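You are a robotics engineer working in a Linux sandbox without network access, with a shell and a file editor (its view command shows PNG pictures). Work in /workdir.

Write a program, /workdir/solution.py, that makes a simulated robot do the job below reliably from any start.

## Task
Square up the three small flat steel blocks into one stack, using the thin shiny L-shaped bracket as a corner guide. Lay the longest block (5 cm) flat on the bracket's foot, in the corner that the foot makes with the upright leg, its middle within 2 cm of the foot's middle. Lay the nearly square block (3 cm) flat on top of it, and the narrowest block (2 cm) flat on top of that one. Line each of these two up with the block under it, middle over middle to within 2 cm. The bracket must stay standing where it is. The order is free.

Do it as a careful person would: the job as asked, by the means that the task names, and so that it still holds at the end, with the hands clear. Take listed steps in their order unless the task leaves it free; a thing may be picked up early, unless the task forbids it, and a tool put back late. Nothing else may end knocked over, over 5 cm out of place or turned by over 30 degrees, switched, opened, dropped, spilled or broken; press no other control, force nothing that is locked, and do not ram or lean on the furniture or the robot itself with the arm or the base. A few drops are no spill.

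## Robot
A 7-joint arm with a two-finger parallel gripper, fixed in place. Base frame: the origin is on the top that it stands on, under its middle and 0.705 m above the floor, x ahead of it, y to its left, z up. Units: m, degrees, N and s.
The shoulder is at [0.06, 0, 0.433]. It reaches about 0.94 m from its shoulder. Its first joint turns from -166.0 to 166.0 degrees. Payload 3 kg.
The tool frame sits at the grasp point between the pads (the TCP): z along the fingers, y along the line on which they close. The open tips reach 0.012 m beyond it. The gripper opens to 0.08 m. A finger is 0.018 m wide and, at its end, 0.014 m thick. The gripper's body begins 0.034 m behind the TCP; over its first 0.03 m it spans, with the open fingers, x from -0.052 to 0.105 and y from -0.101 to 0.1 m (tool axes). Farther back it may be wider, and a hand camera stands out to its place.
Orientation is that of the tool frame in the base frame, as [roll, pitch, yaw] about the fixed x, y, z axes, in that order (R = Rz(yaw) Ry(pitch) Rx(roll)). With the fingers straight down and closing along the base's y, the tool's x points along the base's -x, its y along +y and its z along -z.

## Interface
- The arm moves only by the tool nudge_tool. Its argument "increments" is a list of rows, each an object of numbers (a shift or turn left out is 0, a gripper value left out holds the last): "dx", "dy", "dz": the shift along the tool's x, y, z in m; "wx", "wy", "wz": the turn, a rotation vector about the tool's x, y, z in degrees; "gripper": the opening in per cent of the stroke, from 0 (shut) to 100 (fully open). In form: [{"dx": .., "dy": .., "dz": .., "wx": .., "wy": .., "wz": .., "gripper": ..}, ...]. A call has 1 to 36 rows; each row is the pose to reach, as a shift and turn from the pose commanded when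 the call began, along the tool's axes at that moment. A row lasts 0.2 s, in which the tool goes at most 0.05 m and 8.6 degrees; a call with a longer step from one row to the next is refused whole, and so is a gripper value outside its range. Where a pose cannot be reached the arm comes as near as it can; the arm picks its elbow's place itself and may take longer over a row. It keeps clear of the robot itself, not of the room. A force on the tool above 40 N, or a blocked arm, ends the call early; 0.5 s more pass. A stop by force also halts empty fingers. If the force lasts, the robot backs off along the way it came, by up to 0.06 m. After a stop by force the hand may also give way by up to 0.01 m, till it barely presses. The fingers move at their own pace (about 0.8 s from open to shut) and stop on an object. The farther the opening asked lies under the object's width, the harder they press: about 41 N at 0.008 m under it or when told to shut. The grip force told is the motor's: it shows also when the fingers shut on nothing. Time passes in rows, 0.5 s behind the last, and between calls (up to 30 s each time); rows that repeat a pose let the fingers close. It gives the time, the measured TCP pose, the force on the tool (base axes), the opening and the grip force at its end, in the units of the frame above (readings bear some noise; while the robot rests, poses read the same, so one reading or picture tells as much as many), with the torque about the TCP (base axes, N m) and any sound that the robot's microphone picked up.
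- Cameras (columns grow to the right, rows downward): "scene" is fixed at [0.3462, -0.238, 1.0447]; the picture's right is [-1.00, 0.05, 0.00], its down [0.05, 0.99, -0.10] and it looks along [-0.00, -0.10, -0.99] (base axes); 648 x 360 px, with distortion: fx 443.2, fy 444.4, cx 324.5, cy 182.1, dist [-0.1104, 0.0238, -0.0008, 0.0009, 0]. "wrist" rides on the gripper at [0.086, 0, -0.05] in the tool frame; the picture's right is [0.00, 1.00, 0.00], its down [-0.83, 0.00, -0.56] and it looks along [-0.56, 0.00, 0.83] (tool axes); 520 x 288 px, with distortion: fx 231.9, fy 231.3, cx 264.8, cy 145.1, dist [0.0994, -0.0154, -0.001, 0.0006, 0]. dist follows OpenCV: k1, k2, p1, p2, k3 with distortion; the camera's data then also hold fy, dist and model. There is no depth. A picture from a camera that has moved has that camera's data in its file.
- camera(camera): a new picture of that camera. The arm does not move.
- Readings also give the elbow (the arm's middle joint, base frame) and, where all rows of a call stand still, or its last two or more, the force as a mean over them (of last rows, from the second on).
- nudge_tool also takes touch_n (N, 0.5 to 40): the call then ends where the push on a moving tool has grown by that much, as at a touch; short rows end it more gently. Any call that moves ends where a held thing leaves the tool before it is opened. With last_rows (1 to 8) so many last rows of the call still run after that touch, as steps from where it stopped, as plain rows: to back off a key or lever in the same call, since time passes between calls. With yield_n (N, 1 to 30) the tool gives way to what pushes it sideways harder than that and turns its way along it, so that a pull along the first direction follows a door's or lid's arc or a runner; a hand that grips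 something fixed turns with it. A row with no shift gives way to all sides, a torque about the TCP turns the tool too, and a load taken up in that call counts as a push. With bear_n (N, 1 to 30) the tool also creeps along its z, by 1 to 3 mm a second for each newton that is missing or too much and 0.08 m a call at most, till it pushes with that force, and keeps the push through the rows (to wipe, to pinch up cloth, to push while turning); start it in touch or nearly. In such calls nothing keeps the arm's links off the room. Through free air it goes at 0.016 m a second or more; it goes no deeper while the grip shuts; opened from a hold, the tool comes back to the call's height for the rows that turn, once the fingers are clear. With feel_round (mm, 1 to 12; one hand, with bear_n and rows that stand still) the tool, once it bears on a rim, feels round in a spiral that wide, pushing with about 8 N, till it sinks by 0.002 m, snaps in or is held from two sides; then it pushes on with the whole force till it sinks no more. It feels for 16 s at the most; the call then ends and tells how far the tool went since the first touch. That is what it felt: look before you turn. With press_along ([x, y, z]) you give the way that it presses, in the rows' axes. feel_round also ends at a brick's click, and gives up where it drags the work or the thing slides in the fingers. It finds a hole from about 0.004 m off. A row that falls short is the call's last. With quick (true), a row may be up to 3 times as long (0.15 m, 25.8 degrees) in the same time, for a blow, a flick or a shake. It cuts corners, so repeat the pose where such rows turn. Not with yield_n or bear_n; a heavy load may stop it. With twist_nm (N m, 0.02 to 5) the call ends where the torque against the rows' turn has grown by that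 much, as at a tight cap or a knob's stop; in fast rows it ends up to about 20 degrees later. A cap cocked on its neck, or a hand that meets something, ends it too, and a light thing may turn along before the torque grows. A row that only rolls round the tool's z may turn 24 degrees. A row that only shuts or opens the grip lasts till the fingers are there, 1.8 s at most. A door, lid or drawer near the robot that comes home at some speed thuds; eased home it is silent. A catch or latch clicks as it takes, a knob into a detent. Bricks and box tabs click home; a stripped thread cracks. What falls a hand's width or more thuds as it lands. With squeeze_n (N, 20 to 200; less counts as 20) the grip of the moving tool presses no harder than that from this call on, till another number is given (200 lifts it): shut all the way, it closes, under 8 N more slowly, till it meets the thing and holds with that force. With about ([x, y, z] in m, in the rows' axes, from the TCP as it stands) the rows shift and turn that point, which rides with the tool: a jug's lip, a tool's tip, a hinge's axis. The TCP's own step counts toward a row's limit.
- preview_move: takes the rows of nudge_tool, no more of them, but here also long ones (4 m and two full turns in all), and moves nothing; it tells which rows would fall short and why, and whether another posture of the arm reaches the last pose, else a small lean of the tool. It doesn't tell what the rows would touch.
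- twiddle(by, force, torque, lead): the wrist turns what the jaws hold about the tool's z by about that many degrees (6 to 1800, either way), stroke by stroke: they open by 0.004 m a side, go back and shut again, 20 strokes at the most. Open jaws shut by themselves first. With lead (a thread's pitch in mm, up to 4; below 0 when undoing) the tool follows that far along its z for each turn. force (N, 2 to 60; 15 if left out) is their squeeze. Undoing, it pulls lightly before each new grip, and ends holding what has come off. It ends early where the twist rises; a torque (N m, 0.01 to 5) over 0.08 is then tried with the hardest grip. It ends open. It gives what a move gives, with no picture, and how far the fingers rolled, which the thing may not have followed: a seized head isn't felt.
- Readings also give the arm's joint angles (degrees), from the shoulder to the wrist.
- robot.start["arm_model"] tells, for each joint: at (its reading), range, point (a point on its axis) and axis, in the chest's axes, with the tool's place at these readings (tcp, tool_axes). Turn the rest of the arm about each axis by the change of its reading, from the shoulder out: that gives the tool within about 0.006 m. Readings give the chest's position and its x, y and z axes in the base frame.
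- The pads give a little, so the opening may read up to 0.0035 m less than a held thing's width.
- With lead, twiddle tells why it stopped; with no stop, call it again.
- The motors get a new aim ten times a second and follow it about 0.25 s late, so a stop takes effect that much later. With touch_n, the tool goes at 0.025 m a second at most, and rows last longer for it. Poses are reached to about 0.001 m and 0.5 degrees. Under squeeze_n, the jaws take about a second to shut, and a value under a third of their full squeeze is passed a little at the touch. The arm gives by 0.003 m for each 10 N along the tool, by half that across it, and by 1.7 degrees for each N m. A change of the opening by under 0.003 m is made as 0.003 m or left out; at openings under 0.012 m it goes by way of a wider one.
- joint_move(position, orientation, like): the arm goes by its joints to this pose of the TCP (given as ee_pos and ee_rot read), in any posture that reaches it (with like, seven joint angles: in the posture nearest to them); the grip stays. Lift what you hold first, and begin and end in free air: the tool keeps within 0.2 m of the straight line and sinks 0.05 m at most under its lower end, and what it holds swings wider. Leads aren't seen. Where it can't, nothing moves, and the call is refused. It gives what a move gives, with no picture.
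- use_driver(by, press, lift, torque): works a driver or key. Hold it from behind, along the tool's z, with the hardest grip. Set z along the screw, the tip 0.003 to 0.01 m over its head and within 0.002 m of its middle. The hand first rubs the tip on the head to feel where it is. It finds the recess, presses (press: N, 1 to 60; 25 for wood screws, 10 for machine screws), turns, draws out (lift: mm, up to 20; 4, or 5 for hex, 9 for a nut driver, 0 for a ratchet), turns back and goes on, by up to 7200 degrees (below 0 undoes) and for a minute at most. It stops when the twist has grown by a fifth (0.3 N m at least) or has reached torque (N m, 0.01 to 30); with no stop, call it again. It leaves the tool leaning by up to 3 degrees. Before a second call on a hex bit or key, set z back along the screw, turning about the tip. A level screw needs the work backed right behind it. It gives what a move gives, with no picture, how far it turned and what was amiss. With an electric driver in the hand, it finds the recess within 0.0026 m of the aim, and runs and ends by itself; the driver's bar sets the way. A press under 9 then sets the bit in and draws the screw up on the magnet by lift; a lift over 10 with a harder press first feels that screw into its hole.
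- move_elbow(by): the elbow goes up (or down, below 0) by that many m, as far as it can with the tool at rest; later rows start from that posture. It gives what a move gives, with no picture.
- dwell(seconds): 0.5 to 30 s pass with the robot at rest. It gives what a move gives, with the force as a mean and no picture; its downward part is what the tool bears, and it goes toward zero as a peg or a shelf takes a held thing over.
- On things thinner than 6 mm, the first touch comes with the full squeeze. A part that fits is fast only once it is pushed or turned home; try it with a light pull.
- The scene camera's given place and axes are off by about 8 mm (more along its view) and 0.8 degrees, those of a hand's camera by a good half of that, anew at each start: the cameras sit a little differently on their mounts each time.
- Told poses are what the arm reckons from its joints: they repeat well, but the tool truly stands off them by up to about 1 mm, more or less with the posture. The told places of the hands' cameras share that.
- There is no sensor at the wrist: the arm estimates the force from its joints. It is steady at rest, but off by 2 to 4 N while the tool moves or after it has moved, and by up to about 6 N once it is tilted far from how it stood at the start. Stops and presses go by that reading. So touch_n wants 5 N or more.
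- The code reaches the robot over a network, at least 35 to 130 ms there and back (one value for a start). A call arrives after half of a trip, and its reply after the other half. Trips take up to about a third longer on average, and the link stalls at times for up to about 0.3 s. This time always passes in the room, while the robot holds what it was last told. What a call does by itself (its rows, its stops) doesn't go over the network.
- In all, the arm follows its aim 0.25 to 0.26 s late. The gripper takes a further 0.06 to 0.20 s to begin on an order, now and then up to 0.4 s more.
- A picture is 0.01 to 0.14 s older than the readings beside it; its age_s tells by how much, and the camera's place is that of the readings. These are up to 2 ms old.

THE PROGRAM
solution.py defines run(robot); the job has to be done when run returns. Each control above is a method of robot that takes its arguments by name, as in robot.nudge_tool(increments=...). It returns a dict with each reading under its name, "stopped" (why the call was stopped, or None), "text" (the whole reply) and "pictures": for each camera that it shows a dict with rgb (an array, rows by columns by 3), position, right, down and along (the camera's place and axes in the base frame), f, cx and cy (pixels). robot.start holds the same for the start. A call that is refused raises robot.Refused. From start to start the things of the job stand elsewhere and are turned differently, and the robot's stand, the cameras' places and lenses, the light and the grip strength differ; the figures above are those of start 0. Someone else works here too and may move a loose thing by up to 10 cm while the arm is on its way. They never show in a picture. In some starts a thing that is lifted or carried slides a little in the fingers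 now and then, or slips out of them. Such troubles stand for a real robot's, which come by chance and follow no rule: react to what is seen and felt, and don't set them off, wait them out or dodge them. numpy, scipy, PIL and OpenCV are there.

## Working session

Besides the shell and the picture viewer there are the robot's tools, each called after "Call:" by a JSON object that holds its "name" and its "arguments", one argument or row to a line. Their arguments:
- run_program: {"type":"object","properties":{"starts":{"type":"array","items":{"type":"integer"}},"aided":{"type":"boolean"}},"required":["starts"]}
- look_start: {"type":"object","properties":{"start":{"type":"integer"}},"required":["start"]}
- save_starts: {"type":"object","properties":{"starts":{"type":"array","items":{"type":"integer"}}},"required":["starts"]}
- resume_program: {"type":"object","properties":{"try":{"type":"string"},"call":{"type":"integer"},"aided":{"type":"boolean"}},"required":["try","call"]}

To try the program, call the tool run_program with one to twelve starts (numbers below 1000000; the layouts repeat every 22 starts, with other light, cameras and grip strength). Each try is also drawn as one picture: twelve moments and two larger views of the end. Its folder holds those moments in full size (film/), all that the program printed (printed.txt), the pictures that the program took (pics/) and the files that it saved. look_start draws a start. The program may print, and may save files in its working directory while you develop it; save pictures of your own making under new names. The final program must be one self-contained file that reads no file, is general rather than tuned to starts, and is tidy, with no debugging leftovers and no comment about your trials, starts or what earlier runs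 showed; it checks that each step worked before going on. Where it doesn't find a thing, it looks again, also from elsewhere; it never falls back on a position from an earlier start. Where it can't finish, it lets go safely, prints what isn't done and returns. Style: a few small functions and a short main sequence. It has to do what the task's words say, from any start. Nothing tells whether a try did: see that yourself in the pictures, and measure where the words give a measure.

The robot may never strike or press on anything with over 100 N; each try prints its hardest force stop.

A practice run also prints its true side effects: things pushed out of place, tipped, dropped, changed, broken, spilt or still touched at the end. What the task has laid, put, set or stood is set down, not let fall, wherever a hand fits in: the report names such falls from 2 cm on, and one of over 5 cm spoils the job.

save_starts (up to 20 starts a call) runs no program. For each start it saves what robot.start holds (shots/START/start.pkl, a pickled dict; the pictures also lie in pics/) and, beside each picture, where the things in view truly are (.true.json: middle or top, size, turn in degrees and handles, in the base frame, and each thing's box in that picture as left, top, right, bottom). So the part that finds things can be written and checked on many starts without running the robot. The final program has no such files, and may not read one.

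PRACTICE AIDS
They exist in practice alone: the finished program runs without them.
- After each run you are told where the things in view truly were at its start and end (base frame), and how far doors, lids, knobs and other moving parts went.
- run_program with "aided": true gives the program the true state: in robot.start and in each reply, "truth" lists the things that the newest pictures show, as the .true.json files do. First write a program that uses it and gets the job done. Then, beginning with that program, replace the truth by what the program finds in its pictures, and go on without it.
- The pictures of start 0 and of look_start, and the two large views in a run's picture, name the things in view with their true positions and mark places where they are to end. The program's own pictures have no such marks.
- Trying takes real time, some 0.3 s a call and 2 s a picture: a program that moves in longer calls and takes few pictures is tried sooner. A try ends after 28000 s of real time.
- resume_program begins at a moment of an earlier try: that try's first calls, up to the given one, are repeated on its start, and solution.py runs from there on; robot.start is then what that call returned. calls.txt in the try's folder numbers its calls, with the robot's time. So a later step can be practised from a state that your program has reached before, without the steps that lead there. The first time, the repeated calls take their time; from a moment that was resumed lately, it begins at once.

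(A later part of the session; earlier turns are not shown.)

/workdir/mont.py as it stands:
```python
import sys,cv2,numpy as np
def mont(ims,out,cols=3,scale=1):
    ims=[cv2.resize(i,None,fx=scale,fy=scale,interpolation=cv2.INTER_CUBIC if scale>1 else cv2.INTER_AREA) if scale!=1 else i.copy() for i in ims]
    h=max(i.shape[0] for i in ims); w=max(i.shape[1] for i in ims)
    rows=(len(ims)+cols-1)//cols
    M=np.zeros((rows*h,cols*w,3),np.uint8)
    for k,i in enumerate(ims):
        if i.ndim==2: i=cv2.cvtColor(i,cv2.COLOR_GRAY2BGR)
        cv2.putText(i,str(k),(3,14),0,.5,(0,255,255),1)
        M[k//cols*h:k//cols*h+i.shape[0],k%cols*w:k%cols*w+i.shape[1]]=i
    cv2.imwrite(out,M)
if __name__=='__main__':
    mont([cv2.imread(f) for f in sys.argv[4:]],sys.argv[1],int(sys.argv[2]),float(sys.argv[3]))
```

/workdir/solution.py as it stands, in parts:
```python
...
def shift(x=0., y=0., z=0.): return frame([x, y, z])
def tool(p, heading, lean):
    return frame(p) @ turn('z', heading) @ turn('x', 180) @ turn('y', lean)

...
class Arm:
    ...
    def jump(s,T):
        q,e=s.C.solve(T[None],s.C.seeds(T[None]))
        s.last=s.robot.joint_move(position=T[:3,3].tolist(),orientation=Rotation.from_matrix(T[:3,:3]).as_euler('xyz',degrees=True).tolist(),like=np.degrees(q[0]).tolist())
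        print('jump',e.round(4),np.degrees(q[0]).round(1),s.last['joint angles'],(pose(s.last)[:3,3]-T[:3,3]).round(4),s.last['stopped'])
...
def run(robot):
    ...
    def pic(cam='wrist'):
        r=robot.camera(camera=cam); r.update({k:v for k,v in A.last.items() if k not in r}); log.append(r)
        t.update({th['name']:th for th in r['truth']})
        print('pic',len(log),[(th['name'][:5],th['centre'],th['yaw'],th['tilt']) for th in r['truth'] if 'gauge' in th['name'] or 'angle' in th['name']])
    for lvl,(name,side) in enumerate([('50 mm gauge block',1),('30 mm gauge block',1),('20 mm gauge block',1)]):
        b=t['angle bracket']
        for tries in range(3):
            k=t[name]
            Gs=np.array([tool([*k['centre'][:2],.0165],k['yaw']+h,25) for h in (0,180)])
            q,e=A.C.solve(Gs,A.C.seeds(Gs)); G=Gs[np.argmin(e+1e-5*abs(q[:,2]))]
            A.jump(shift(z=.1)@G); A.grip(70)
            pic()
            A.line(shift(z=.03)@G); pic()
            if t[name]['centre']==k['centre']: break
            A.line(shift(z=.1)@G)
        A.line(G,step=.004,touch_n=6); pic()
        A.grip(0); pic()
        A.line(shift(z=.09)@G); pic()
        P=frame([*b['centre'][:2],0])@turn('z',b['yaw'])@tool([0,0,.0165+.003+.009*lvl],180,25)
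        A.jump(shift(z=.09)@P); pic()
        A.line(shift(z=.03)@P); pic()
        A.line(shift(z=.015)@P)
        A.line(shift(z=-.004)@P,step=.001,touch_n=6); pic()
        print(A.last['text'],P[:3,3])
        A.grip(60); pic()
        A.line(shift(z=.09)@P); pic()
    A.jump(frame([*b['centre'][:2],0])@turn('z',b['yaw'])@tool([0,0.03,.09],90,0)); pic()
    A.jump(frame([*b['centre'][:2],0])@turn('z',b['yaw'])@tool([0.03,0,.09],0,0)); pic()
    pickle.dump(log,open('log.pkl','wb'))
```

```bash
cd /workdir; grep -E "^(jump|line|pic|width)" runs/005_start12/printed.txt | cut -c1-260 | head -50; python3 mont.py /tmp/a.png 4 0.75 runs/005_start12/pics/*wrist.png
```

```text
jump [0.] [  8.3  52.7  -6.9  85.  -14.7  60.5 -38.5] [7.5, 52.6, -6.0, 85.0, -15.6, 60.7, -38.0] [-0.0004  0.0003 -0.0004] None
width: 0.0561
pic 1 [('50 mm', [0.707, -0.02, 0.005], -129.0, 0), ('angle', [0.597, 0.112, 0.03], 96.0, 0), ('30 mm', [0.457, -0.067, 0.005], 47.0, 0), ('20 mm', [0.631, -0.044, 0.005], -98.0, 0)]
line 5.3 [0.7074, -0.0193, 0.0469] [0.0004 0.0007 0.0004] [-0.1  0.1  0. ] [1.3, 0.2, -1.3] 0.0561 [7.1, 61.7, -5.8, 79.5, -15.6, 57.3, -36.9] None
pic 2 [('50 mm', [0.707, -0.02, 0.005], -129.0, 0), ('angle', [0.597, 0.112, 0.03], 96.0, 0), ('30 mm', [0.457, -0.067, 0.005], 47.0, 0), ('20 mm', [0.631, -0.044, 0.005], -98.0, 0)]
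line 7.5 [0.7072, -0.0206, 0.0164] [ 0.0002 -0.0006 -0.0001] [ 0.16 -0.3   0.09] [-0.1, 0.2, -1.1] 0.0561 [6.8, 65.8, -5.7, 76.9, -15.6, 55.5, -36.4] None
pic 3 [('50 mm', [0.707, -0.02, 0.005], -129.0, 0), ('angle', [0.597, 0.112, 0.03], 96.0, 0), ('30 mm', [0.457, -0.067, 0.005], 47.0, 0), ('20 mm', [0.631, -0.044, 0.005], -98.0, 0)]
width: 0.0344
pic 4 [('50 mm', [0.707, -0.02, 0.005], -129.0, 0), ('angle', [0.597, 0.112, 0.03], 96.0, 0), ('30 mm', [0.457, -0.067, 0.005], 47.0, 0), ('20 mm', [0.631, -0.044, 0.005], -98.0, 0)]
line 9.9 [0.707, -0.0198, 0.1057] [ 0.      0.0002 -0.0008] [-0.16  0.2  -0.09] [1.5, -0.6, -2.1] 0.0344 [7.2, 54.1, -5.7, 84.0, -15.8, 60.5, -37.8] None
pic 5 [('50 mm', [0.707, -0.02, 0.094], -129.0, 1), ('angle', [0.597, 0.112, 0.03], 96.0, 0), ('30 mm', [0.457, -0.067, 0.005], 47.0, 0), ('20 mm', [0.631, -0.044, 0.005], -98.0, 0)]
jump [0.] [ 32.4  37.9 -16.1 119.5 -27.7  32.6 -52.4] [16.1, 48.2, -9.2, 96.7, -20.1, 50.4, -43.1] [ 0.0831 -0.0793 -0.0025] the held thing left the tool; the commanded pose is now the measured one
pic 6 [('50 mm', [0.687, 0.014, 0.005], -118.0, 0), ('angle', [0.597, 0.112, 0.03], 96.0, 0), ('30 mm', [0.457, -0.067, 0.005], 47.0, 0), ('20 mm', [0.631, -0.044, 0.005], -98.0, 0)]
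line 12.9 [0.5988, 0.1083, 0.0499] [ 0.0018 -0.0037  0.0004] [-0.41  0.1   0.45] [0.5, -0.3, -1.2] 0.0 [24.7, 46.0, -9.5, 114.4, -36.2, 30.9, -44.7] None
pic 7 [('50 mm', [0.687, 0.014, 0.005], -118.0, 0), ('angle', [0.573, 0.152, 0.03], 103.0, 0), ('30 mm', [0.457, -0.067, 0.005], 47.0, 0), ('20 mm', [0.631, -0.044, 0.005], -98.0, 0)]
line 13.7 [0.5974, 0.112, 0.035] [0.0004 0.     0.0005] [0.22 0.   0.18] [0.4, -1.6, 1.8] 0.0 [25.3, 48.2, -9.8, 113.4, -36.9, 29.3, -43.5] None
line 15.1 [0.5975, 0.1123, 0.0349] [0.0005 0.0003 0.0194] [ 0.2 -0.3  0. ] [-0.8, -0.3, 1.5] 0.0 [24.9, 48.1, -9.6, 113.4, -36.8, 29.2, -43.9] stopped in row 4: the force on the tool changed by as much as was asked; the commanded pose now lies on the row's lin
pic 8 [('50 mm', [0.687, 0.014, 0.005], -118.0, 0), ('angle', [0.571, 0.165, 0.03], 102.0, 0), ('30 mm', [0.457, -0.067, 0.005], 47.0, 0), ('20 mm', [0.631, -0.044, 0.005], -98.0, 0)]
width: 0.0
width: 0.0474
pic 9 [('50 mm', [0.687, 0.014, 0.005], -118.0, 0), ('angle', [0.571, 0.165, 0.03], 101.0, 0), ('30 mm', [0.457, -0.067, 0.005], 47.0, 0), ('20 mm', [0.631, -0.044, 0.005], -98.0, 0)]
line 17.7 [0.5964, 0.1113, 0.1088] [-0.0006 -0.0007 -0.0007] [-0.02  0.1  -0.18] [1.3, 0.9, -1.8] 0.0474 [24.3, 37.0, -8.4, 118.9, -35.7, 34.9, -47.4] None
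pic 10 [('50 mm', [0.687, 0.014, 0.005], -118.0, 0), ('angle', [0.571, 0.165, 0.03], 101.0, 0), ('30 mm', [0.457, -0.067, 0.005], 47.0, 0), ('20 mm', [0.631, -0.044, 0.005], -98.0, 0)]
jump [0.] [  6.6  24.4 -10.9 141.3 -27.1  33.9 -25.8] [6.5, 24.4, -10.8, 141.4, -27.1, 33.7, -25.9] [-0.0002 -0.0001  0.0001] None
width: 0.0555
pic 11 [('50 mm', [0.687, 0.014, 0.005], -118.0, 0), ('angle', [0.571, 0.165, 0.03], 101.0, 0), ('30 mm', [0.457, -0.067, 0.005], 47.0, 0), ('20 mm', [0.631, -0.044, 0.005], -98.0, 0)]
line 21.4 [0.4571, -0.067, 0.046] [ 0.0001  0.     -0.0005] [-0.02  0.   -0.18] [1.6, -0.2, -1.7] 0.0555 [6.8, 37.0, -11.2, 136.5, -28.6, 26.3, -22.5] None
pic 12 [('50 mm', [0.687, 0.014, 0.005], -118.0, 0), ('angle', [0.571, 0.165, 0.03], 101.0, 0), ('30 mm', [0.457, -0.067, 0.005], 47.0, 0), ('20 mm', [0.631, -0.044, 0.005], -98.0, 0)]
line 23.6 [0.4569, -0.067, 0.0168] [-0.0001  0.      0.0003] [-0.23 -0.    0.27] [0.5, -0.2, -1.5] 0.0555 [6.8, 42.3, -11.2, 133.9, -28.5, 23.8, -21.2] None
pic 13 [('50 mm', [0.687, 0.014, 0.005], -118.0, 0), ('angle', [0.571, 0.165, 0.03], 101.0, 0), ('30 mm', [0.457, -0.067, 0.005], 47.0, 0), ('20 mm', [0.631, -0.044, 0.005], -98.0, 0)]
width: 0.0344
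pic 14 [('50 mm', [0.687, 0.014, 0.005], -118.0, 0), ('angle', [0.571, 0.165, 0.03], 101.0, 0), ('30 mm', [0.457, -0.067, 0.005], 47.0, 0), ('20 mm', [0.631, -0.044, 0.005], -98.0, 0)]
line 26.6 [0.4565, -0.0674, 0.1069] [-0.0005 -0.0004  0.0004] [-0.14 -0.1   0.09] [0.6, 0.2, -2.7] 0.0344 [6.2, 26.0, -10.7, 140.9, -27.4, 32.7, -25.3] None
pic 15 [('50 mm', [0.687, 0.014, 0.005], -118.0, 0), ('angle', [0.571, 0.165, 0.03], 101.0, 0), ('30 mm', [0.457, -0.067, 0.095], 47.0, 0), ('20 mm', [0.631, -0.044, 0.005], -98.0, 0)]
jump [0.] [ 38.   35.4 -15.5 122.  -28.9  33.2 -50.6] [36.9, 35.1, -14.5, 122.0, -30.0, 33.5, -49.9] [0.0003 0.     0.0005] None
pic 16 [('50 mm', [0.687, 0.014, 0.005], -118.0, 0), ('angle', [0.571, 0.165, 0.03], 101.0, 0), ('30 mm', [0.571, 0.165, 0.107], 101.0, 0), ('20 mm', [0.631, -0.044, 0.005], -98.0, 0)]
line 30.2 [0.5706, 0.165, 0.0584] [-0.0004  0.     -0.0001] [ 0.14 -0.   -0.09] [-0.7, 0.7, -1.8] 0.0344 [36.6, 44.2, -14.4, 118.1, -30.9, 28.6, -46.9] None
pic 17 [('50 mm', [0.687, 0.014, 0.005], -118.0, 0), ('angle', [0.571, 0.165, 0.03], 101.0, 0), ('30 mm', [0.571, 0.165, 0.046], 101.0, 0), ('20 mm', [0.631, -0.044, 0.005], -98.0, 0)]
line 31.0 [0.5713, 0.1652, 0.0433] [ 0.0003  0.0002 -0.0002] [0.  0.1 0. ] [-0.9, -1.0, -1.0] 0.0344 [36.4, 46.6, -14.3, 116.7, -31.0, 27.8, -46.3] None
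line 35.4 [0.5713, 0.1646, 0.0252] [ 0.0003 -0.0004  0.0007] [ 0.  0. -0.] [0.3, -0.1, -1.9] 0.0344 [36.3, 49.4, -14.2, 115.2, -31.1, 26.6, -45.6] None
pic 18 [('50 mm', [0.687, 0.014, 0.005], -118.0, 0), ('angle', [0.571, 0.165, 0.03], 101.0, 0), ('30 mm', [0.571, 0.165, 0.013], 101.0, 0), ('20 mm', [0.631, -0.044, 0.005], -98.0, 0)]
width: 0.0344
width: 0.0484
pic 19 [('50 mm', [0.687, 0.014, 0.005], -118.0, 0), ('angle', [0.571, 0.165, 0.03], 101.0, 0), ('30 mm', [0.571, 0.165, 0.007], 101.0, 0), ('20 mm', [0.631, -0.044, 0.005], -98.0, 0)]
line 38.6 [0.5705, 0.1651, 0.1189] [-0.0005  0.0001  0.0004] [ 0.1  0.  -0. ] [-1.0, 0.0, -1.1] 0.0484 [35.9, 35.0, -13.5, 122.0, -30.9, 33.7, -49.2] None
pic 20 [('50 mm', [0.687, 0.014, 0.005], -118.0, 0), ('angle', [0.571, 0.165, 0.03], 101.0, 0), ('30 mm', [0.571, 0.165, 0.007], 101.0, 0), ('20 mm', [0.631, -0.044, 0.005], -98.0, 0)]
jump [0.] [ 15.1  39.1 -15.4 115.5 -27.2  34.3 -55.7] [14.5, 39.1, -14.9, 115.5, -27.4, 34.3, -55.7] [ 0.     -0.0004 -0.0004] None
width: 0.0564
pic 21 [('50 mm', [0.687, 0.014, 0.005], -118.0, 0), ('angle', [0.571, 0.165, 0.03], 101.0, 0), ('30 mm', [0.571, 0.165, 0.007], 101.0, 0), ('20 mm', [0.631, -0.044, 0.005], -98.0, 0)]
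line 42.3 [0.6316, -0.0446, 0.0465] [ 0.0006 -0.0006  0.    ] [-0.04 -0.1   0.09] [-0.4, -1.0, -0.6] 0.0564 [14.0, 49.2, -14.6, 110.5, -27.9, 29.5, -52.8] None
```

View /tmp/a.png

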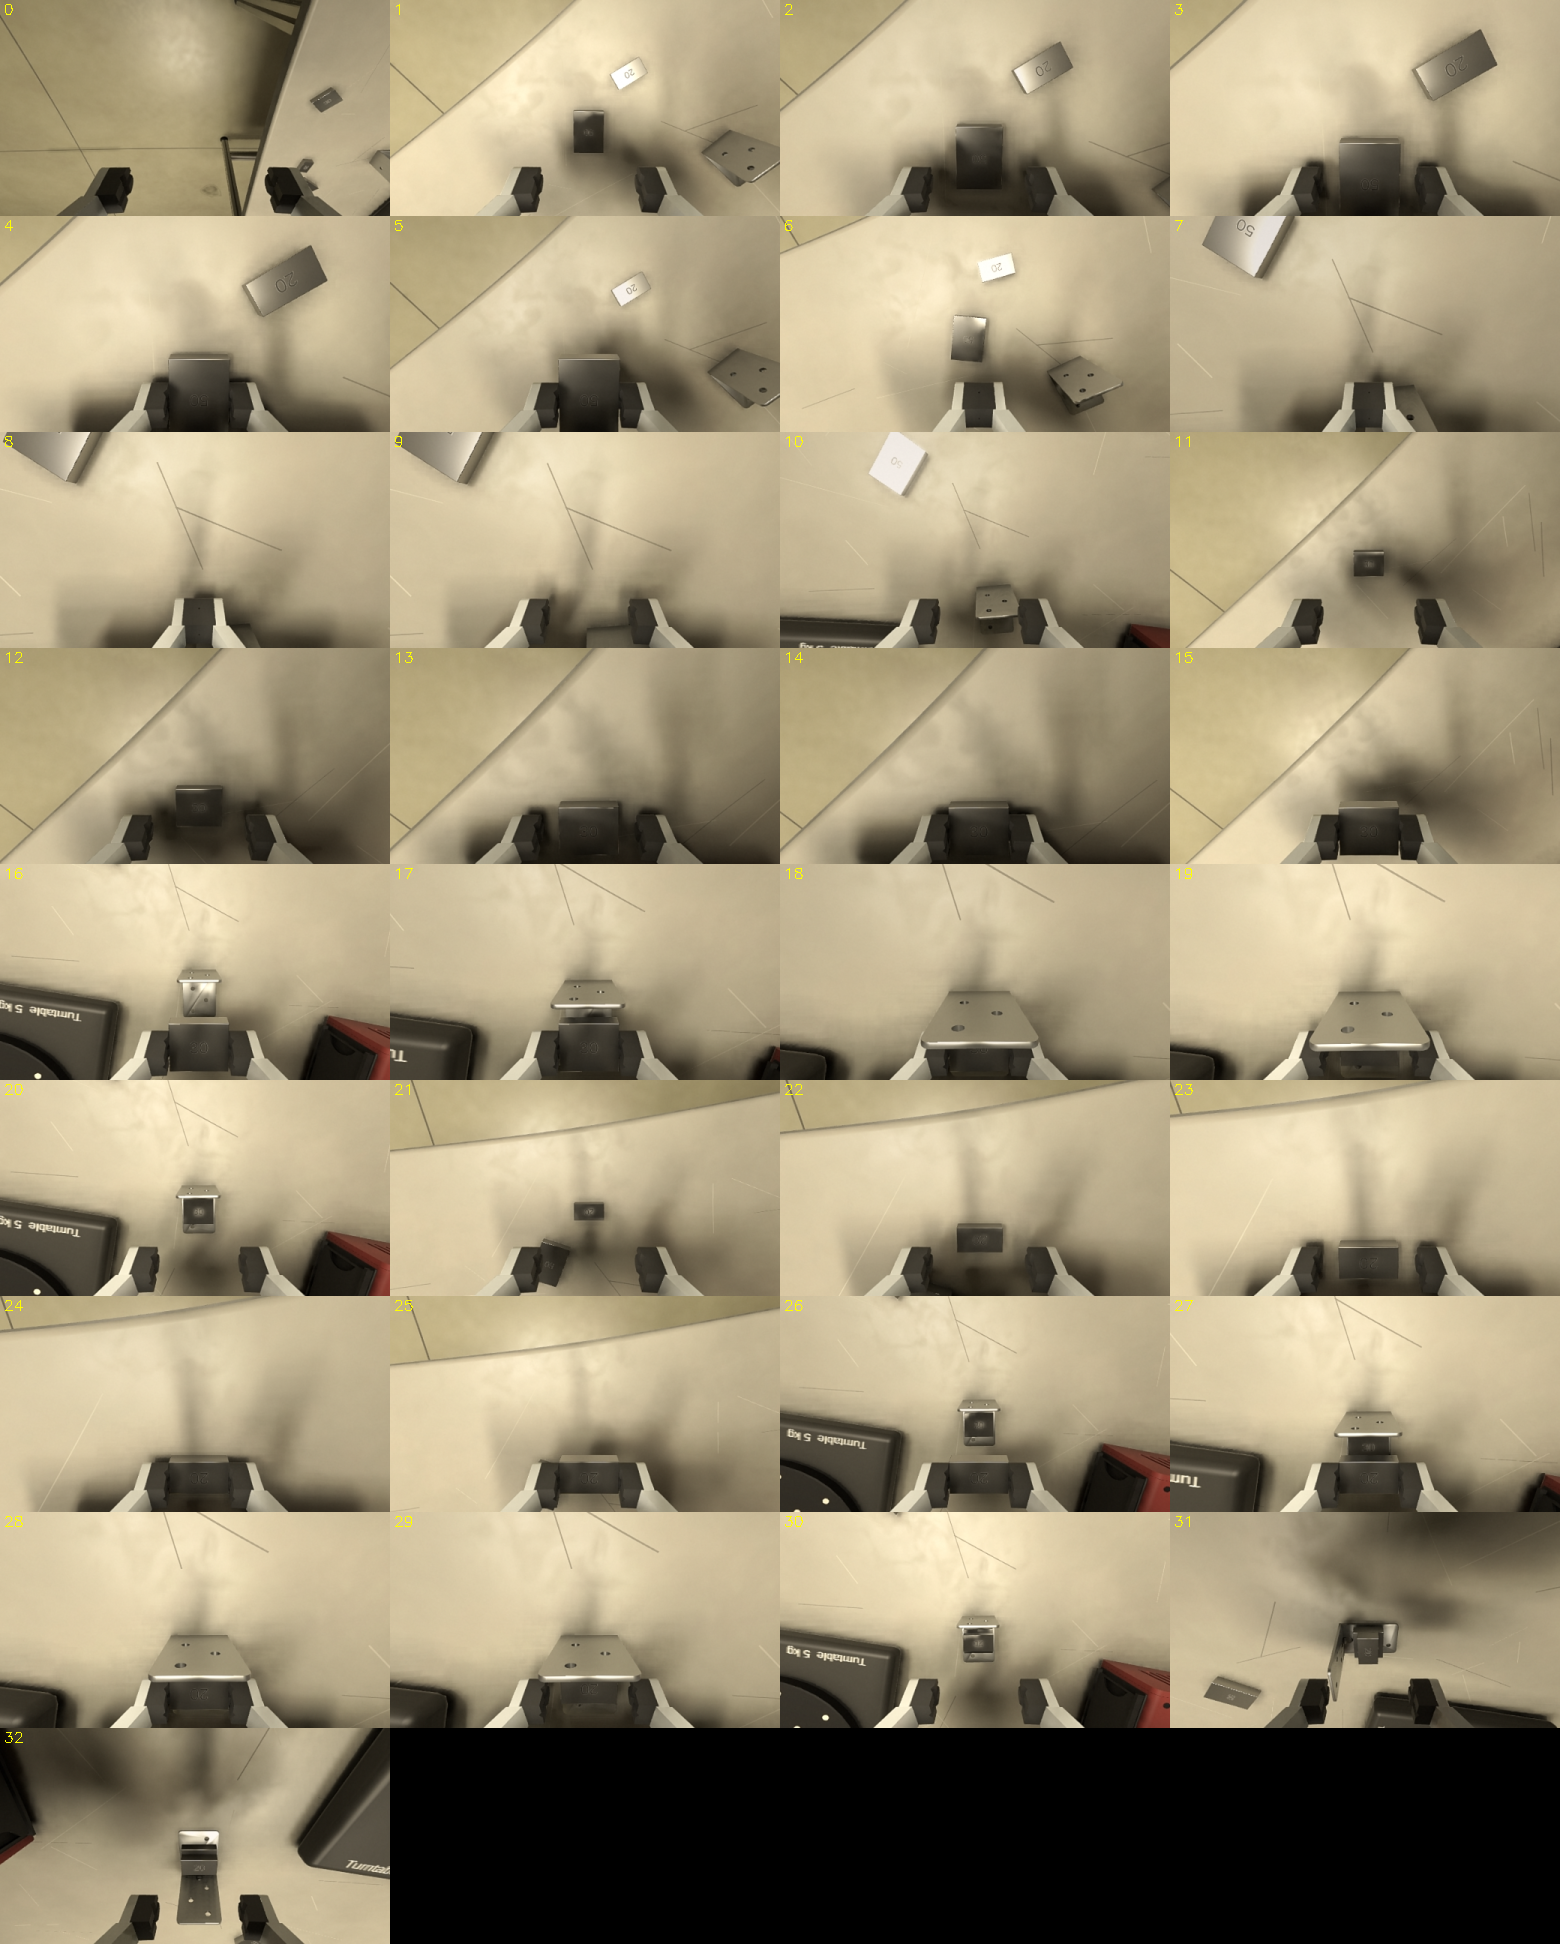

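```bash
cd /workdir; python3 - <<'E'
src=open('solution.py').read()
src=src.replace("        A.jump(shift(z=.09)@P); pic()\n","        A.jump(shift(z=.09)@P); pic()\n        if A.last['stopped']: break\n")
src=src.replace("tool([0,0,.0165+.003+.009*lvl],180,25)","tool([-.001,0,.0160+.0025+.009*lvl],180,25)").replace("[:2],.0165]","[:2],.0160]")
open('solution.py','w').write(src)
E
```

```text
(no output)
```

Call:
{"name": "run_program", "arguments": {
  "starts": [34,11],
  "aided": true
}}

```text
start 34: the program ran to its end; ended at 65 s after 70 calls; force stops 0; side effects: none; picture: runs/006_start34/film.png
truly, at the start (base frame, m): 50 mm gauge block middle [0.707, -0.02, 0.005], turned -129.0 degrees; angle bracket middle [0.597, 0.112, 0.03], turned 96.0 degrees; 30 mm gauge block middle [0.457, -0.067, 0.005], turned 47.0 degrees; 20 mm gauge block middle [0.631, -0.044, 0.005], turned -98.0 degrees
truly, at the end (base frame, m): 50 mm gauge block middle [0.597, 0.112, 0.007], turned -84.0 degrees; angle bracket middle [0.597, 0.112, 0.03], turned 96.0 degrees; 30 mm gauge block middle [0.597, 0.111, 0.016], turned 96.0 degrees; 20 mm gauge block middle [0.596, 0.111, 0.025], turned -84.0 degrees; lens shutter middle [0.426, 0.307, 0.037], slid to 0.0 (shut 0.0, open 0.034); scanning turntable middle [0.77, 0.315, 0.015], turned 0.0 degrees; turntable plate middle [0.77, 0.33, 0.037], turned to 0.0 degrees (shut 0.0, open 360.0); red scanner panel middle [0.301, 0.32, 0.05], turned 0.0 degrees; bright steel bracket middle [0.6, 0.56, 0.02], turned 0.0 degrees; battery latch middle [0.256, 0.405, 0.106], turned to 0.0 degrees (shut 0.0, open 90.0); battery pack middle [0.256, 0.425, 0.084], turned 0.0 degrees
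truly, parts that move: turntable plate turns from 0 (shut) to 360 (open) degrees: 0 at the start, 0 to 0 on the way, 0 at the end; lens shutter slides from 0 (shut) to 34 (open) mm: 0 at the start, 0 to 0 on the way, 0 at the end; scanner power key slides from 0 (shut) to 2 (open) mm: -0 at the start, -0 to -0 on the way, -0 at the end; scanner scan key slides from 0 (shut) to 2 (open) mm: -0 at the start, -0 to -0 on the way, -0 at the end; battery latch turns from 0 (shut) to 90 (open) degrees: 0 at the start, 0 to 0 on the way, 0 at the end
l changed by as much as was asked; the commanded pose now lies on the row's line, as far along as the tool got
pic 28 [('50 mm', [0.597, 0.112, 0.007], -84.0, 0), ('angle', [0.597, 0.112, 0.03], 96.0, 0), ('30 mm', [0.597, 0.111, 0.016], 96.0, 0), ('20 mm', [0.596, 0.111, 0.025], -84.0, 0)]
t: 57.3
ee_pos: [0.5966, 0.1108, 0.0364]
ee_rot: [180.0, -25.0, -84.0]
ft_force: [0.6, -2.4, 3.5]
ft_torque: [0.3, 0.23, 0.07]
width: 0.0342
grasp_force: 39.9
joint angles: [29.3, 48.4, -13.6, 114.2, -31.4, 27.9, -47.3]
elbow: [0.322, 0.1251, 0.583]
joints allow a turn about the tool's z of: [220.0, -180.0]
chest position: [-0.0, 0.0, 0.4329]
chest axes: [[1.0, 0.0, 0.0], [0.0, 1.0, 0.0], [0.0, 0.0, 1.0]]
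stopped in row 19: the force on the tool changed by as much as was asked; the commanded pose now lies on the row's line, as far along as the tool got [0.59710453 0.11100548 0.0365    ]
grip t: 58.5
ee_pos: [0.5965, 0.1108, 0.0363]
ee_rot: [180.0, -25.0, -84.0]
ft_force: [1.0, -2.4, 2.6]
mean force: [0.89, -2.4, 2.83]
ft_torque: [0.29, 0.22, 0.07]
width: 0.0482
grasp_force: 0.1
joint angles: [29.3, 48.4, -13.6, 114.2, -31.4, 27.9, -47.3]
elbow: [0.322, 0.1251, 0.583]
joints allow a turn about the tool's z of: [220.0, -180.0]
chest position: [-0.0, 0.0, 0.4329]
chest axes: [[1.0, 0.0, 0.0], [0.0, 1.0, 0.0], [0.0, 0.0, 1.0]]
pic 29 [('50 mm', [0.597, 0.112, 0.007], -84.0, 0), ('angle', [0.597, 0.112, 0.03], 96.0, 0), ('30 mm', [0.597, 0.111, 0.016], 96.0, 0), ('20 mm', [0.596, 0.111, 0.025], -84.0, 0)]
line 59.9 [0.5967, 0.1108, 0.1266] [-0.0004 -0.0002  0.0001] [ 0.  -0.1 -0. ] [1.3, -2.3, 0.1] 0.0482 [28.9, 34.8, -12.8, 120.4, -31.0, 34.8, -51.1] None
pic 30 [('50 mm', [0.597, 0.112, 0.007], -84.0, 0), ('angle', [0.597, 0.112, 0.03], 96.0, 0), ('30 mm', [0.597, 0.111, 0.016], 96.0, 0), ('20 mm', [0.596, 0.111, 0.025], -84.0, 0)]
jump [0.] [ 12.1  34.9   0.  129.6   0.   15.5   6.1] [12.2, 35.0, -0.1, 129.5, 0.0, 15.5, 6.2] [ 0.     -0.0004 -0.0004] None
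pic 31 [('50 mm', [0.597, 0.112, 0.007], -84.0, 0), ('angle', [0.597, 0.112, 0.03], 96.0, 0), ('30 mm', [0.597, 0.111, 0.016], 96.0, 0), ('20 mm', [0.596, 0.111, 0.025], -84.0, 0)]
jump [0.] [ 1.490e+01  3.790e+01 -0.000e+00  1.228e+02 -1.000e-01  1.930e+01
  9.890e+01] [16.6, 37.9, -1.4, 122.6, 2.0, 19.6, 97.4] [-0.0003  0.0001 -0.0003] None
pic 32 [('50 mm', [0.597, 0.112, 0.007], -84.0, 0), ('angle', [0.597, 0.112, 0.03], 96.0, 0), ('30 mm', [0.597, 0.111, 0.016], 96.0, 0), ('20 mm', [0.596, 0.111, 0.025], -84.0, 0)]

start 11: the program ran to its end; ended at 82 s after 76 calls; force stops 0; side effects: none; picture: runs/006_start11/film.png
truly, at the start (base frame, m): 50 mm gauge block middle [0.758, 0.08, 0.005], turned -89.0 degrees; angle bracket middle [0.405, -0.051, 0.03], turned -92.0 degrees; 30 mm gauge block middle [0.29, -0.06, 0.005], turned 45.0 degrees; 20 mm gauge block middle [0.361, 0.092, 0.005], turned 87.0 degrees; lens shutter middle [0.376, 0.307, 0.037], slid to 0.0 (shut 0.0, open 0.034); scanner power key middle [0.211, 0.198, 0.07], slid to -0.0 (shut 0.0, open 0.002); scanner scan key middle [0.211, 0.238, 0.07], slid to -0.0 (shut 0.0, open 0.002); red scanner panel middle [0.251, 0.32, 0.05], turned 0.0 degrees; battery pack middle [0.206, 0.425, 0.084], turned 0.0 degrees; turntable plate middle [0.72, 0.33, 0.037], turned to 0.0 degrees (shut 0.0, open 360.0); scanning turntable middle [0.72, 0.315, 0.015], turned 0.0 degrees; turntable switch middle [0.786, 0.208, 0.039], slid to 0.0 (shut 0.0, open 0.018)
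truly, at the end (base frame, m): 50 mm gauge block middle [0.405, -0.051, 0.007], turned 88.0 degrees; angle bracket middle [0.405, -0.051, 0.03], turned -92.0 degrees; 30 mm gauge block middle [0.406, -0.051, 0.016], turned -92.0 degrees; 20 mm gauge block middle [0.405, -0.051, 0.025], turned 88.0 degrees; scanner power key middle [0.211, 0.198, 0.07], slid to -0.0 (shut 0.0, open 0.002); scanner scan key middle [0.211, 0.238, 0.07], slid to -0.0 (shut 0.0, open 0.002); lens shutter middle [0.376, 0.307, 0.037], slid to 0.0 (shut 0.0, open 0.034); red scanner panel middle [0.251, 0.32, 0.05], turned 0.0 degrees
truly, parts that move: lens shutter slides from 0 (shut) to 34 (open) mm: 0 at the start, 0 to 0 on the way, 0 at the end; scanner power key slides from 0 (shut) to 2 (open) mm: -0 at the start, -0 to -0 on the way, -0 at the end; scanner scan key slides from 0 (shut) to 2 (open) mm: -0 at the start, -0 to -0 on the way, -0 at the end; turntable plate turns from 0 (shut) to 360 (open) degrees: 0 at the start, 0 to 0 on the way, 0 at the end; turntable switch slides from 0 (shut) to 18 (open) mm: 0 at the start, 0 to 0 on the way, 0 at the end
nded pose now lies on the row's line, as far along as the tool got
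pic 30 [('50 mm', [0.405, -0.051, 0.007], 88.0, 0), ('angle', [0.405, -0.051, 0.03], -92.0, 0), ('30 mm', [0.406, -0.051, 0.016], -92.0, 0), ('20 mm', [0.406, -0.051, 0.025], 88.0, 1)]
t: 70.9
ee_pos: [0.4059, -0.0502, 0.0373]
ee_rot: [-179.8, -25.1, 88.2]
ft_force: [0.8, 0.5, -0.8]
ft_torque: [-0.11, 0.16, 0.29]
width: 0.0344
grasp_force: 24.4
joint angles: [-30.8, 36.9, 18.4, 144.6, 65.2, 14.8, 11.2]
elbow: [0.2901, -0.107, 0.6389]
joints allow a turn about the tool's z of: [110.0, -320.0]
chest position: [-0.0, -0.0, 0.433]
chest axes: [[1.0, 0.0, 0.0], [0.0, 1.0, 0.0], [0.0, 0.0, 1.0]]
stopped in row 19: the force on the tool changed by as much as was asked; the commanded pose now lies on the row's line, as far along as the tool got [ 0.4050349  -0.05000061  0.0365    ]
grip t: 72.1
ee_pos: [0.4049, -0.0496, 0.0372]
ee_rot: [-179.7, -25.1, 88.2]
ft_force: [0.7, 1.8, -2.8]
mean force: [0.91, 1.56, -2.36]
ft_torque: [-0.23, 0.24, 0.21]
width: 0.0483
grasp_force: 0.0
joint angles: [-30.9, 36.9, 18.5, 144.7, 65.4, 14.7, 11.0]
elbow: [0.2901, -0.107, 0.6389]
joints allow a turn about the tool's z of: [110.0, -320.0]
chest position: [-0.0, -0.0, 0.433]
chest axes: [[1.0, 0.0, 0.0], [0.0, 1.0, 0.0], [0.0, 0.0, 1.0]]
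pic 31 [('50 mm', [0.405, -0.051, 0.007], 88.0, 0), ('angle', [0.405, -0.051, 0.03], -92.0, 0), ('30 mm', [0.406, -0.051, 0.016], -92.0, 0), ('20 mm', [0.405, -0.051, 0.025], 88.0, 0)]
line 73.4 [0.4043, -0.0501, 0.1261] [-0.0007 -0.0001 -0.0004] [0.07 0.   0.27] [0.0, -0.1, -3.9] 0.0483 [-27.0, 17.0, 14.7, 154.1, 56.0, 24.7, 25.2] None
pic 32 [('50 mm', [0.405, -0.051, 0.007], 88.0, 0), ('angle', [0.405, -0.051, 0.03], -92.0, 0), ('30 mm', [0.406, -0.051, 0.016], -92.0, 0), ('20 mm', [0.405, -0.051, 0.025], 88.0, 0)]
jump [0.] [-8.000e+00  2.580e+01  1.000e-01  1.548e+02  0.000e+00 -5.000e-01
 -1.859e+02] [-8.0, 25.7, -0.2, 154.8, -1.5, -0.5, -184.5] [ 0.0002 -0.0002  0.0001] None
pic 33 [('50 mm', [0.405, -0.051, 0.007], 88.0, 0), ('angle', [0.405, -0.051, 0.03], -92.0, 0), ('30 mm', [0.406, -0.051, 0.016], -92.0, 0), ('20 mm', [0.405, -0.051, 0.025], 88.0, 0)]
jump [0.] [ -13.3   24.8    0.   158.8   -0.    -3.7 -101.3] [-12.8, 24.7, -0.6, 159.0, -1.3, -3.8, -100.0] [-0.0005  0.0002  0.    ] None
pic 34 [('50 mm', [0.405, -0.051, 0.007], 88.0, 0), ('angle', [0.405, -0.051, 0.03], -92.0, 0), ('30 mm', [0.406, -0.051, 0.016], -92.0, 0), ('20 mm', [0.405, -0.051, 0.025], 88.0, 0)]
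```

```bash
cd /workdir; python3 - <<'E'
import cv2,pickle
from mont import mont
ims=[]
for d,idx in (('runs/006_start34',[0,1,5,9,19,29,30,31]),('runs/006_start11',[0,5,9,19,27,31,32,33])):
    l=pickle.load(open(d+'/log.pkl','rb'))
    ims+=[l[i]['pictures']['wrist']['rgb'][88:288,160:360,::-1].copy() for i in idx]
mont(ims,'/tmp/a.png',4,1.9)
E
grep -E "^(jump|pic|line)" runs/006_start11/printed.txt | cut -c1-220 | head -24
```

```text
jump [0.] [ 19.8  56.5 -11.   80.7 -19.9  50.5 -64.1] [18.9, 56.3, -9.8, 80.6, -21.3, 50.9, -63.3] [ 0.0002 -0.0002  0.0002] None
pic 1 [('50 mm', [0.758, 0.08, 0.005], -89.0, 0), ('angle', [0.405, -0.051, 0.03], -92.0, 0), ('30 mm', [0.29, -0.06, 0.005], 45.0, 0), ('20 mm', [0.361, 0.092, 0.005], 87.0, 0)]
line 5.6 [0.7576, 0.08, 0.0455] [-0.0004  0.     -0.0005] [0.06 0.1  0.09] [1.3, -1.0, -1.3] 0.056 [18.2, 65.7, -9.6, 74.6, -21.5, 47.9, -61.5] None
pic 2 [('50 mm', [0.804, 0.121, 0.005], -87.0, 0), ('angle', [0.405, -0.051, 0.03], -92.0, 0), ('30 mm', [0.29, -0.06, 0.005], 45.0, 0), ('20 mm', [0.361, 0.092, 0.005], 87.0, 0)]
line 6.8 [0.7578, 0.0799, 0.1159] [-0.0002 -0.0001 -0.0001] [-0.32 -0.1  -0.18] [-0.1, -1.0, -2.2] 0.056 [18.2, 56.4, -9.1, 80.4, -21.6, 51.2, -63.5] None
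jump [0.] [ 19.9  67.9  -9.6  58.6 -17.8  60.7 -67.5] [18.7, 67.9, -7.6, 58.3, -20.0, 61.2, -66.5] [ 0.0003 -0.0002  0.0004] None
pic 3 [('50 mm', [0.804, 0.121, 0.005], -87.0, 0), ('angle', [0.405, -0.051, 0.03], -92.0, 0), ('30 mm', [0.29, -0.06, 0.005], 45.0, 0), ('20 mm', [0.361, 0.092, 0.005], 87.0, 0)]
line 10.6 [0.8037, 0.1212, 0.0455] [-0.0003  0.0002 -0.0005] [0.06 0.1  0.09] [0.9, -0.1, -1.6] 0.056 [18.0, 79.0, -7.5, 48.2, -19.8, 60.3, -65.7] None
pic 4 [('50 mm', [0.804, 0.121, 0.005], -87.0, 0), ('angle', [0.405, -0.051, 0.03], -92.0, 0), ('30 mm', [0.29, -0.06, 0.005], 45.0, 0), ('20 mm', [0.361, 0.092, 0.005], 87.0, 0)]
line 12.9 [0.8037, 0.1205, 0.0167] [-0.0003 -0.0005  0.0007] [-0.3 -0.2 -0. ] [0.8, -0.4, -0.5] 0.056 [17.3, 86.5, -7.2, 38.5, -19.0, 62.6, -66.6] None
pic 5 [('50 mm', [0.804, 0.121, 0.005], -87.0, 0), ('angle', [0.405, -0.051, 0.03], -92.0, 0), ('30 mm', [0.29, -0.06, 0.005], 45.0, 0), ('20 mm', [0.361, 0.092, 0.005], 87.0, 0)]
pic 6 [('50 mm', [0.805, 0.121, 0.005], -87.0, 0), ('angle', [0.405, -0.051, 0.03], -92.0, 0), ('30 mm', [0.29, -0.06, 0.005], 45.0, 0), ('20 mm', [0.361, 0.092, 0.005], 87.0, 0)]
line 15.5 [0.8042, 0.1217, 0.1053] [ 0.0002  0.0007 -0.0007] [ 0.18 -0.   -0.18] [-0.2, -0.5, -2.7] 0.0346 [18.5, 69.2, -7.2, 57.5, -20.5, 60.6, -66.4] None
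pic 7 [('50 mm', [0.805, 0.122, 0.093], -87.0, 0), ('angle', [0.405, -0.051, 0.03], -92.0, 0), ('30 mm', [0.29, -0.06, 0.005], 45.0, 0), ('20 mm', [0.361, 0.092, 0.005], 87.0, 0)]
jump [0.] [-51.1  24.8  35.4 154.7  41.1  15.2  33.9] [-49.7, 24.5, 34.3, 154.4, 42.7, 15.8, 32.6] [ 0.0002 -0.0001 -0.0004] None
pic 8 [('50 mm', [0.405, -0.052, 0.095], 88.0, 0), ('angle', [0.405, -0.051, 0.03], -92.0, 0), ('30 mm', [0.29, -0.06, 0.005], 45.0, 0), ('20 mm', [0.361, 0.092, 0.005], 87.0, 0)]
line 21.0 [0.4045, -0.0508, 0.0486] [-0.0005 -0.0008  0.0001] [ 0.04  0.1  -0.09] [0.2, 0.3, -3.5] 0.0346 [-48.4, 38.5, 31.3, 149.3, 42.1, 7.0, 28.2] None
pic 9 [('50 mm', [0.405, -0.052, 0.036], 88.0, 0), ('angle', [0.405, -0.051, 0.03], -92.0, 0), ('30 mm', [0.29, -0.06, 0.005], 45.0, 0), ('20 mm', [0.361, 0.092, 0.005], 87.0, 0)]
line 21.9 [0.4057, -0.0495, 0.0338] [0.0007 0.0005 0.0003] [-0.23 -0.4   0.27] [1.3, 0.0, -1.9] 0.0346 [-48.0, 42.0, 31.0, 147.9, 42.3, 4.4, 27.6] None
line 26.1 [0.4055, -0.0499, 0.0203] [0.0005 0.0001 0.0058] [ 0.1 -0.1  0. ] [0.3, 0.3, -0.5] 0.0346 [-47.6, 44.7, 30.0, 146.3, 41.6, 3.6, 26.7] stopped in row 18: the force on the tool changed by as much as was asked; th
pic 10 [('50 mm', [0.406, -0.052, 0.007], 88.0, 0), ('angle', [0.405, -0.051, 0.03], -92.0, 0), ('30 mm', [0.29, -0.06, 0.005], 45.0, 0), ('20 mm', [0.361, 0.092, 0.005], 87.0, 0)]
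pic 11 [('50 mm', [0.405, -0.051, 0.007], 88.0, 0), ('angle', [0.405, -0.051, 0.03], -92.0, 0), ('30 mm', [0.29, -0.06, 0.005], 45.0, 0), ('20 mm', [0.361, 0.092, 0.005], 87.0, 0)]
line 28.4 [0.4051, -0.0502, 0.1087] [ 0.0001 -0.0002  0.0002] [-0.04  0.2   0.09] [0.9, 0.1, -3.1] 0.0477 [-49.0, 24.2, 33.7, 154.3, 43.7, 16.3, 32.0] None
pic 12 [('50 mm', [0.405, -0.051, 0.007], 88.0, 0), ('angle', [0.405, -0.051, 0.03], -92.0, 0), ('30 mm', [0.29, -0.06, 0.005], 45.0, 0), ('20 mm', [0.361, 0.092, 0.005], 87.0, 0)]
```

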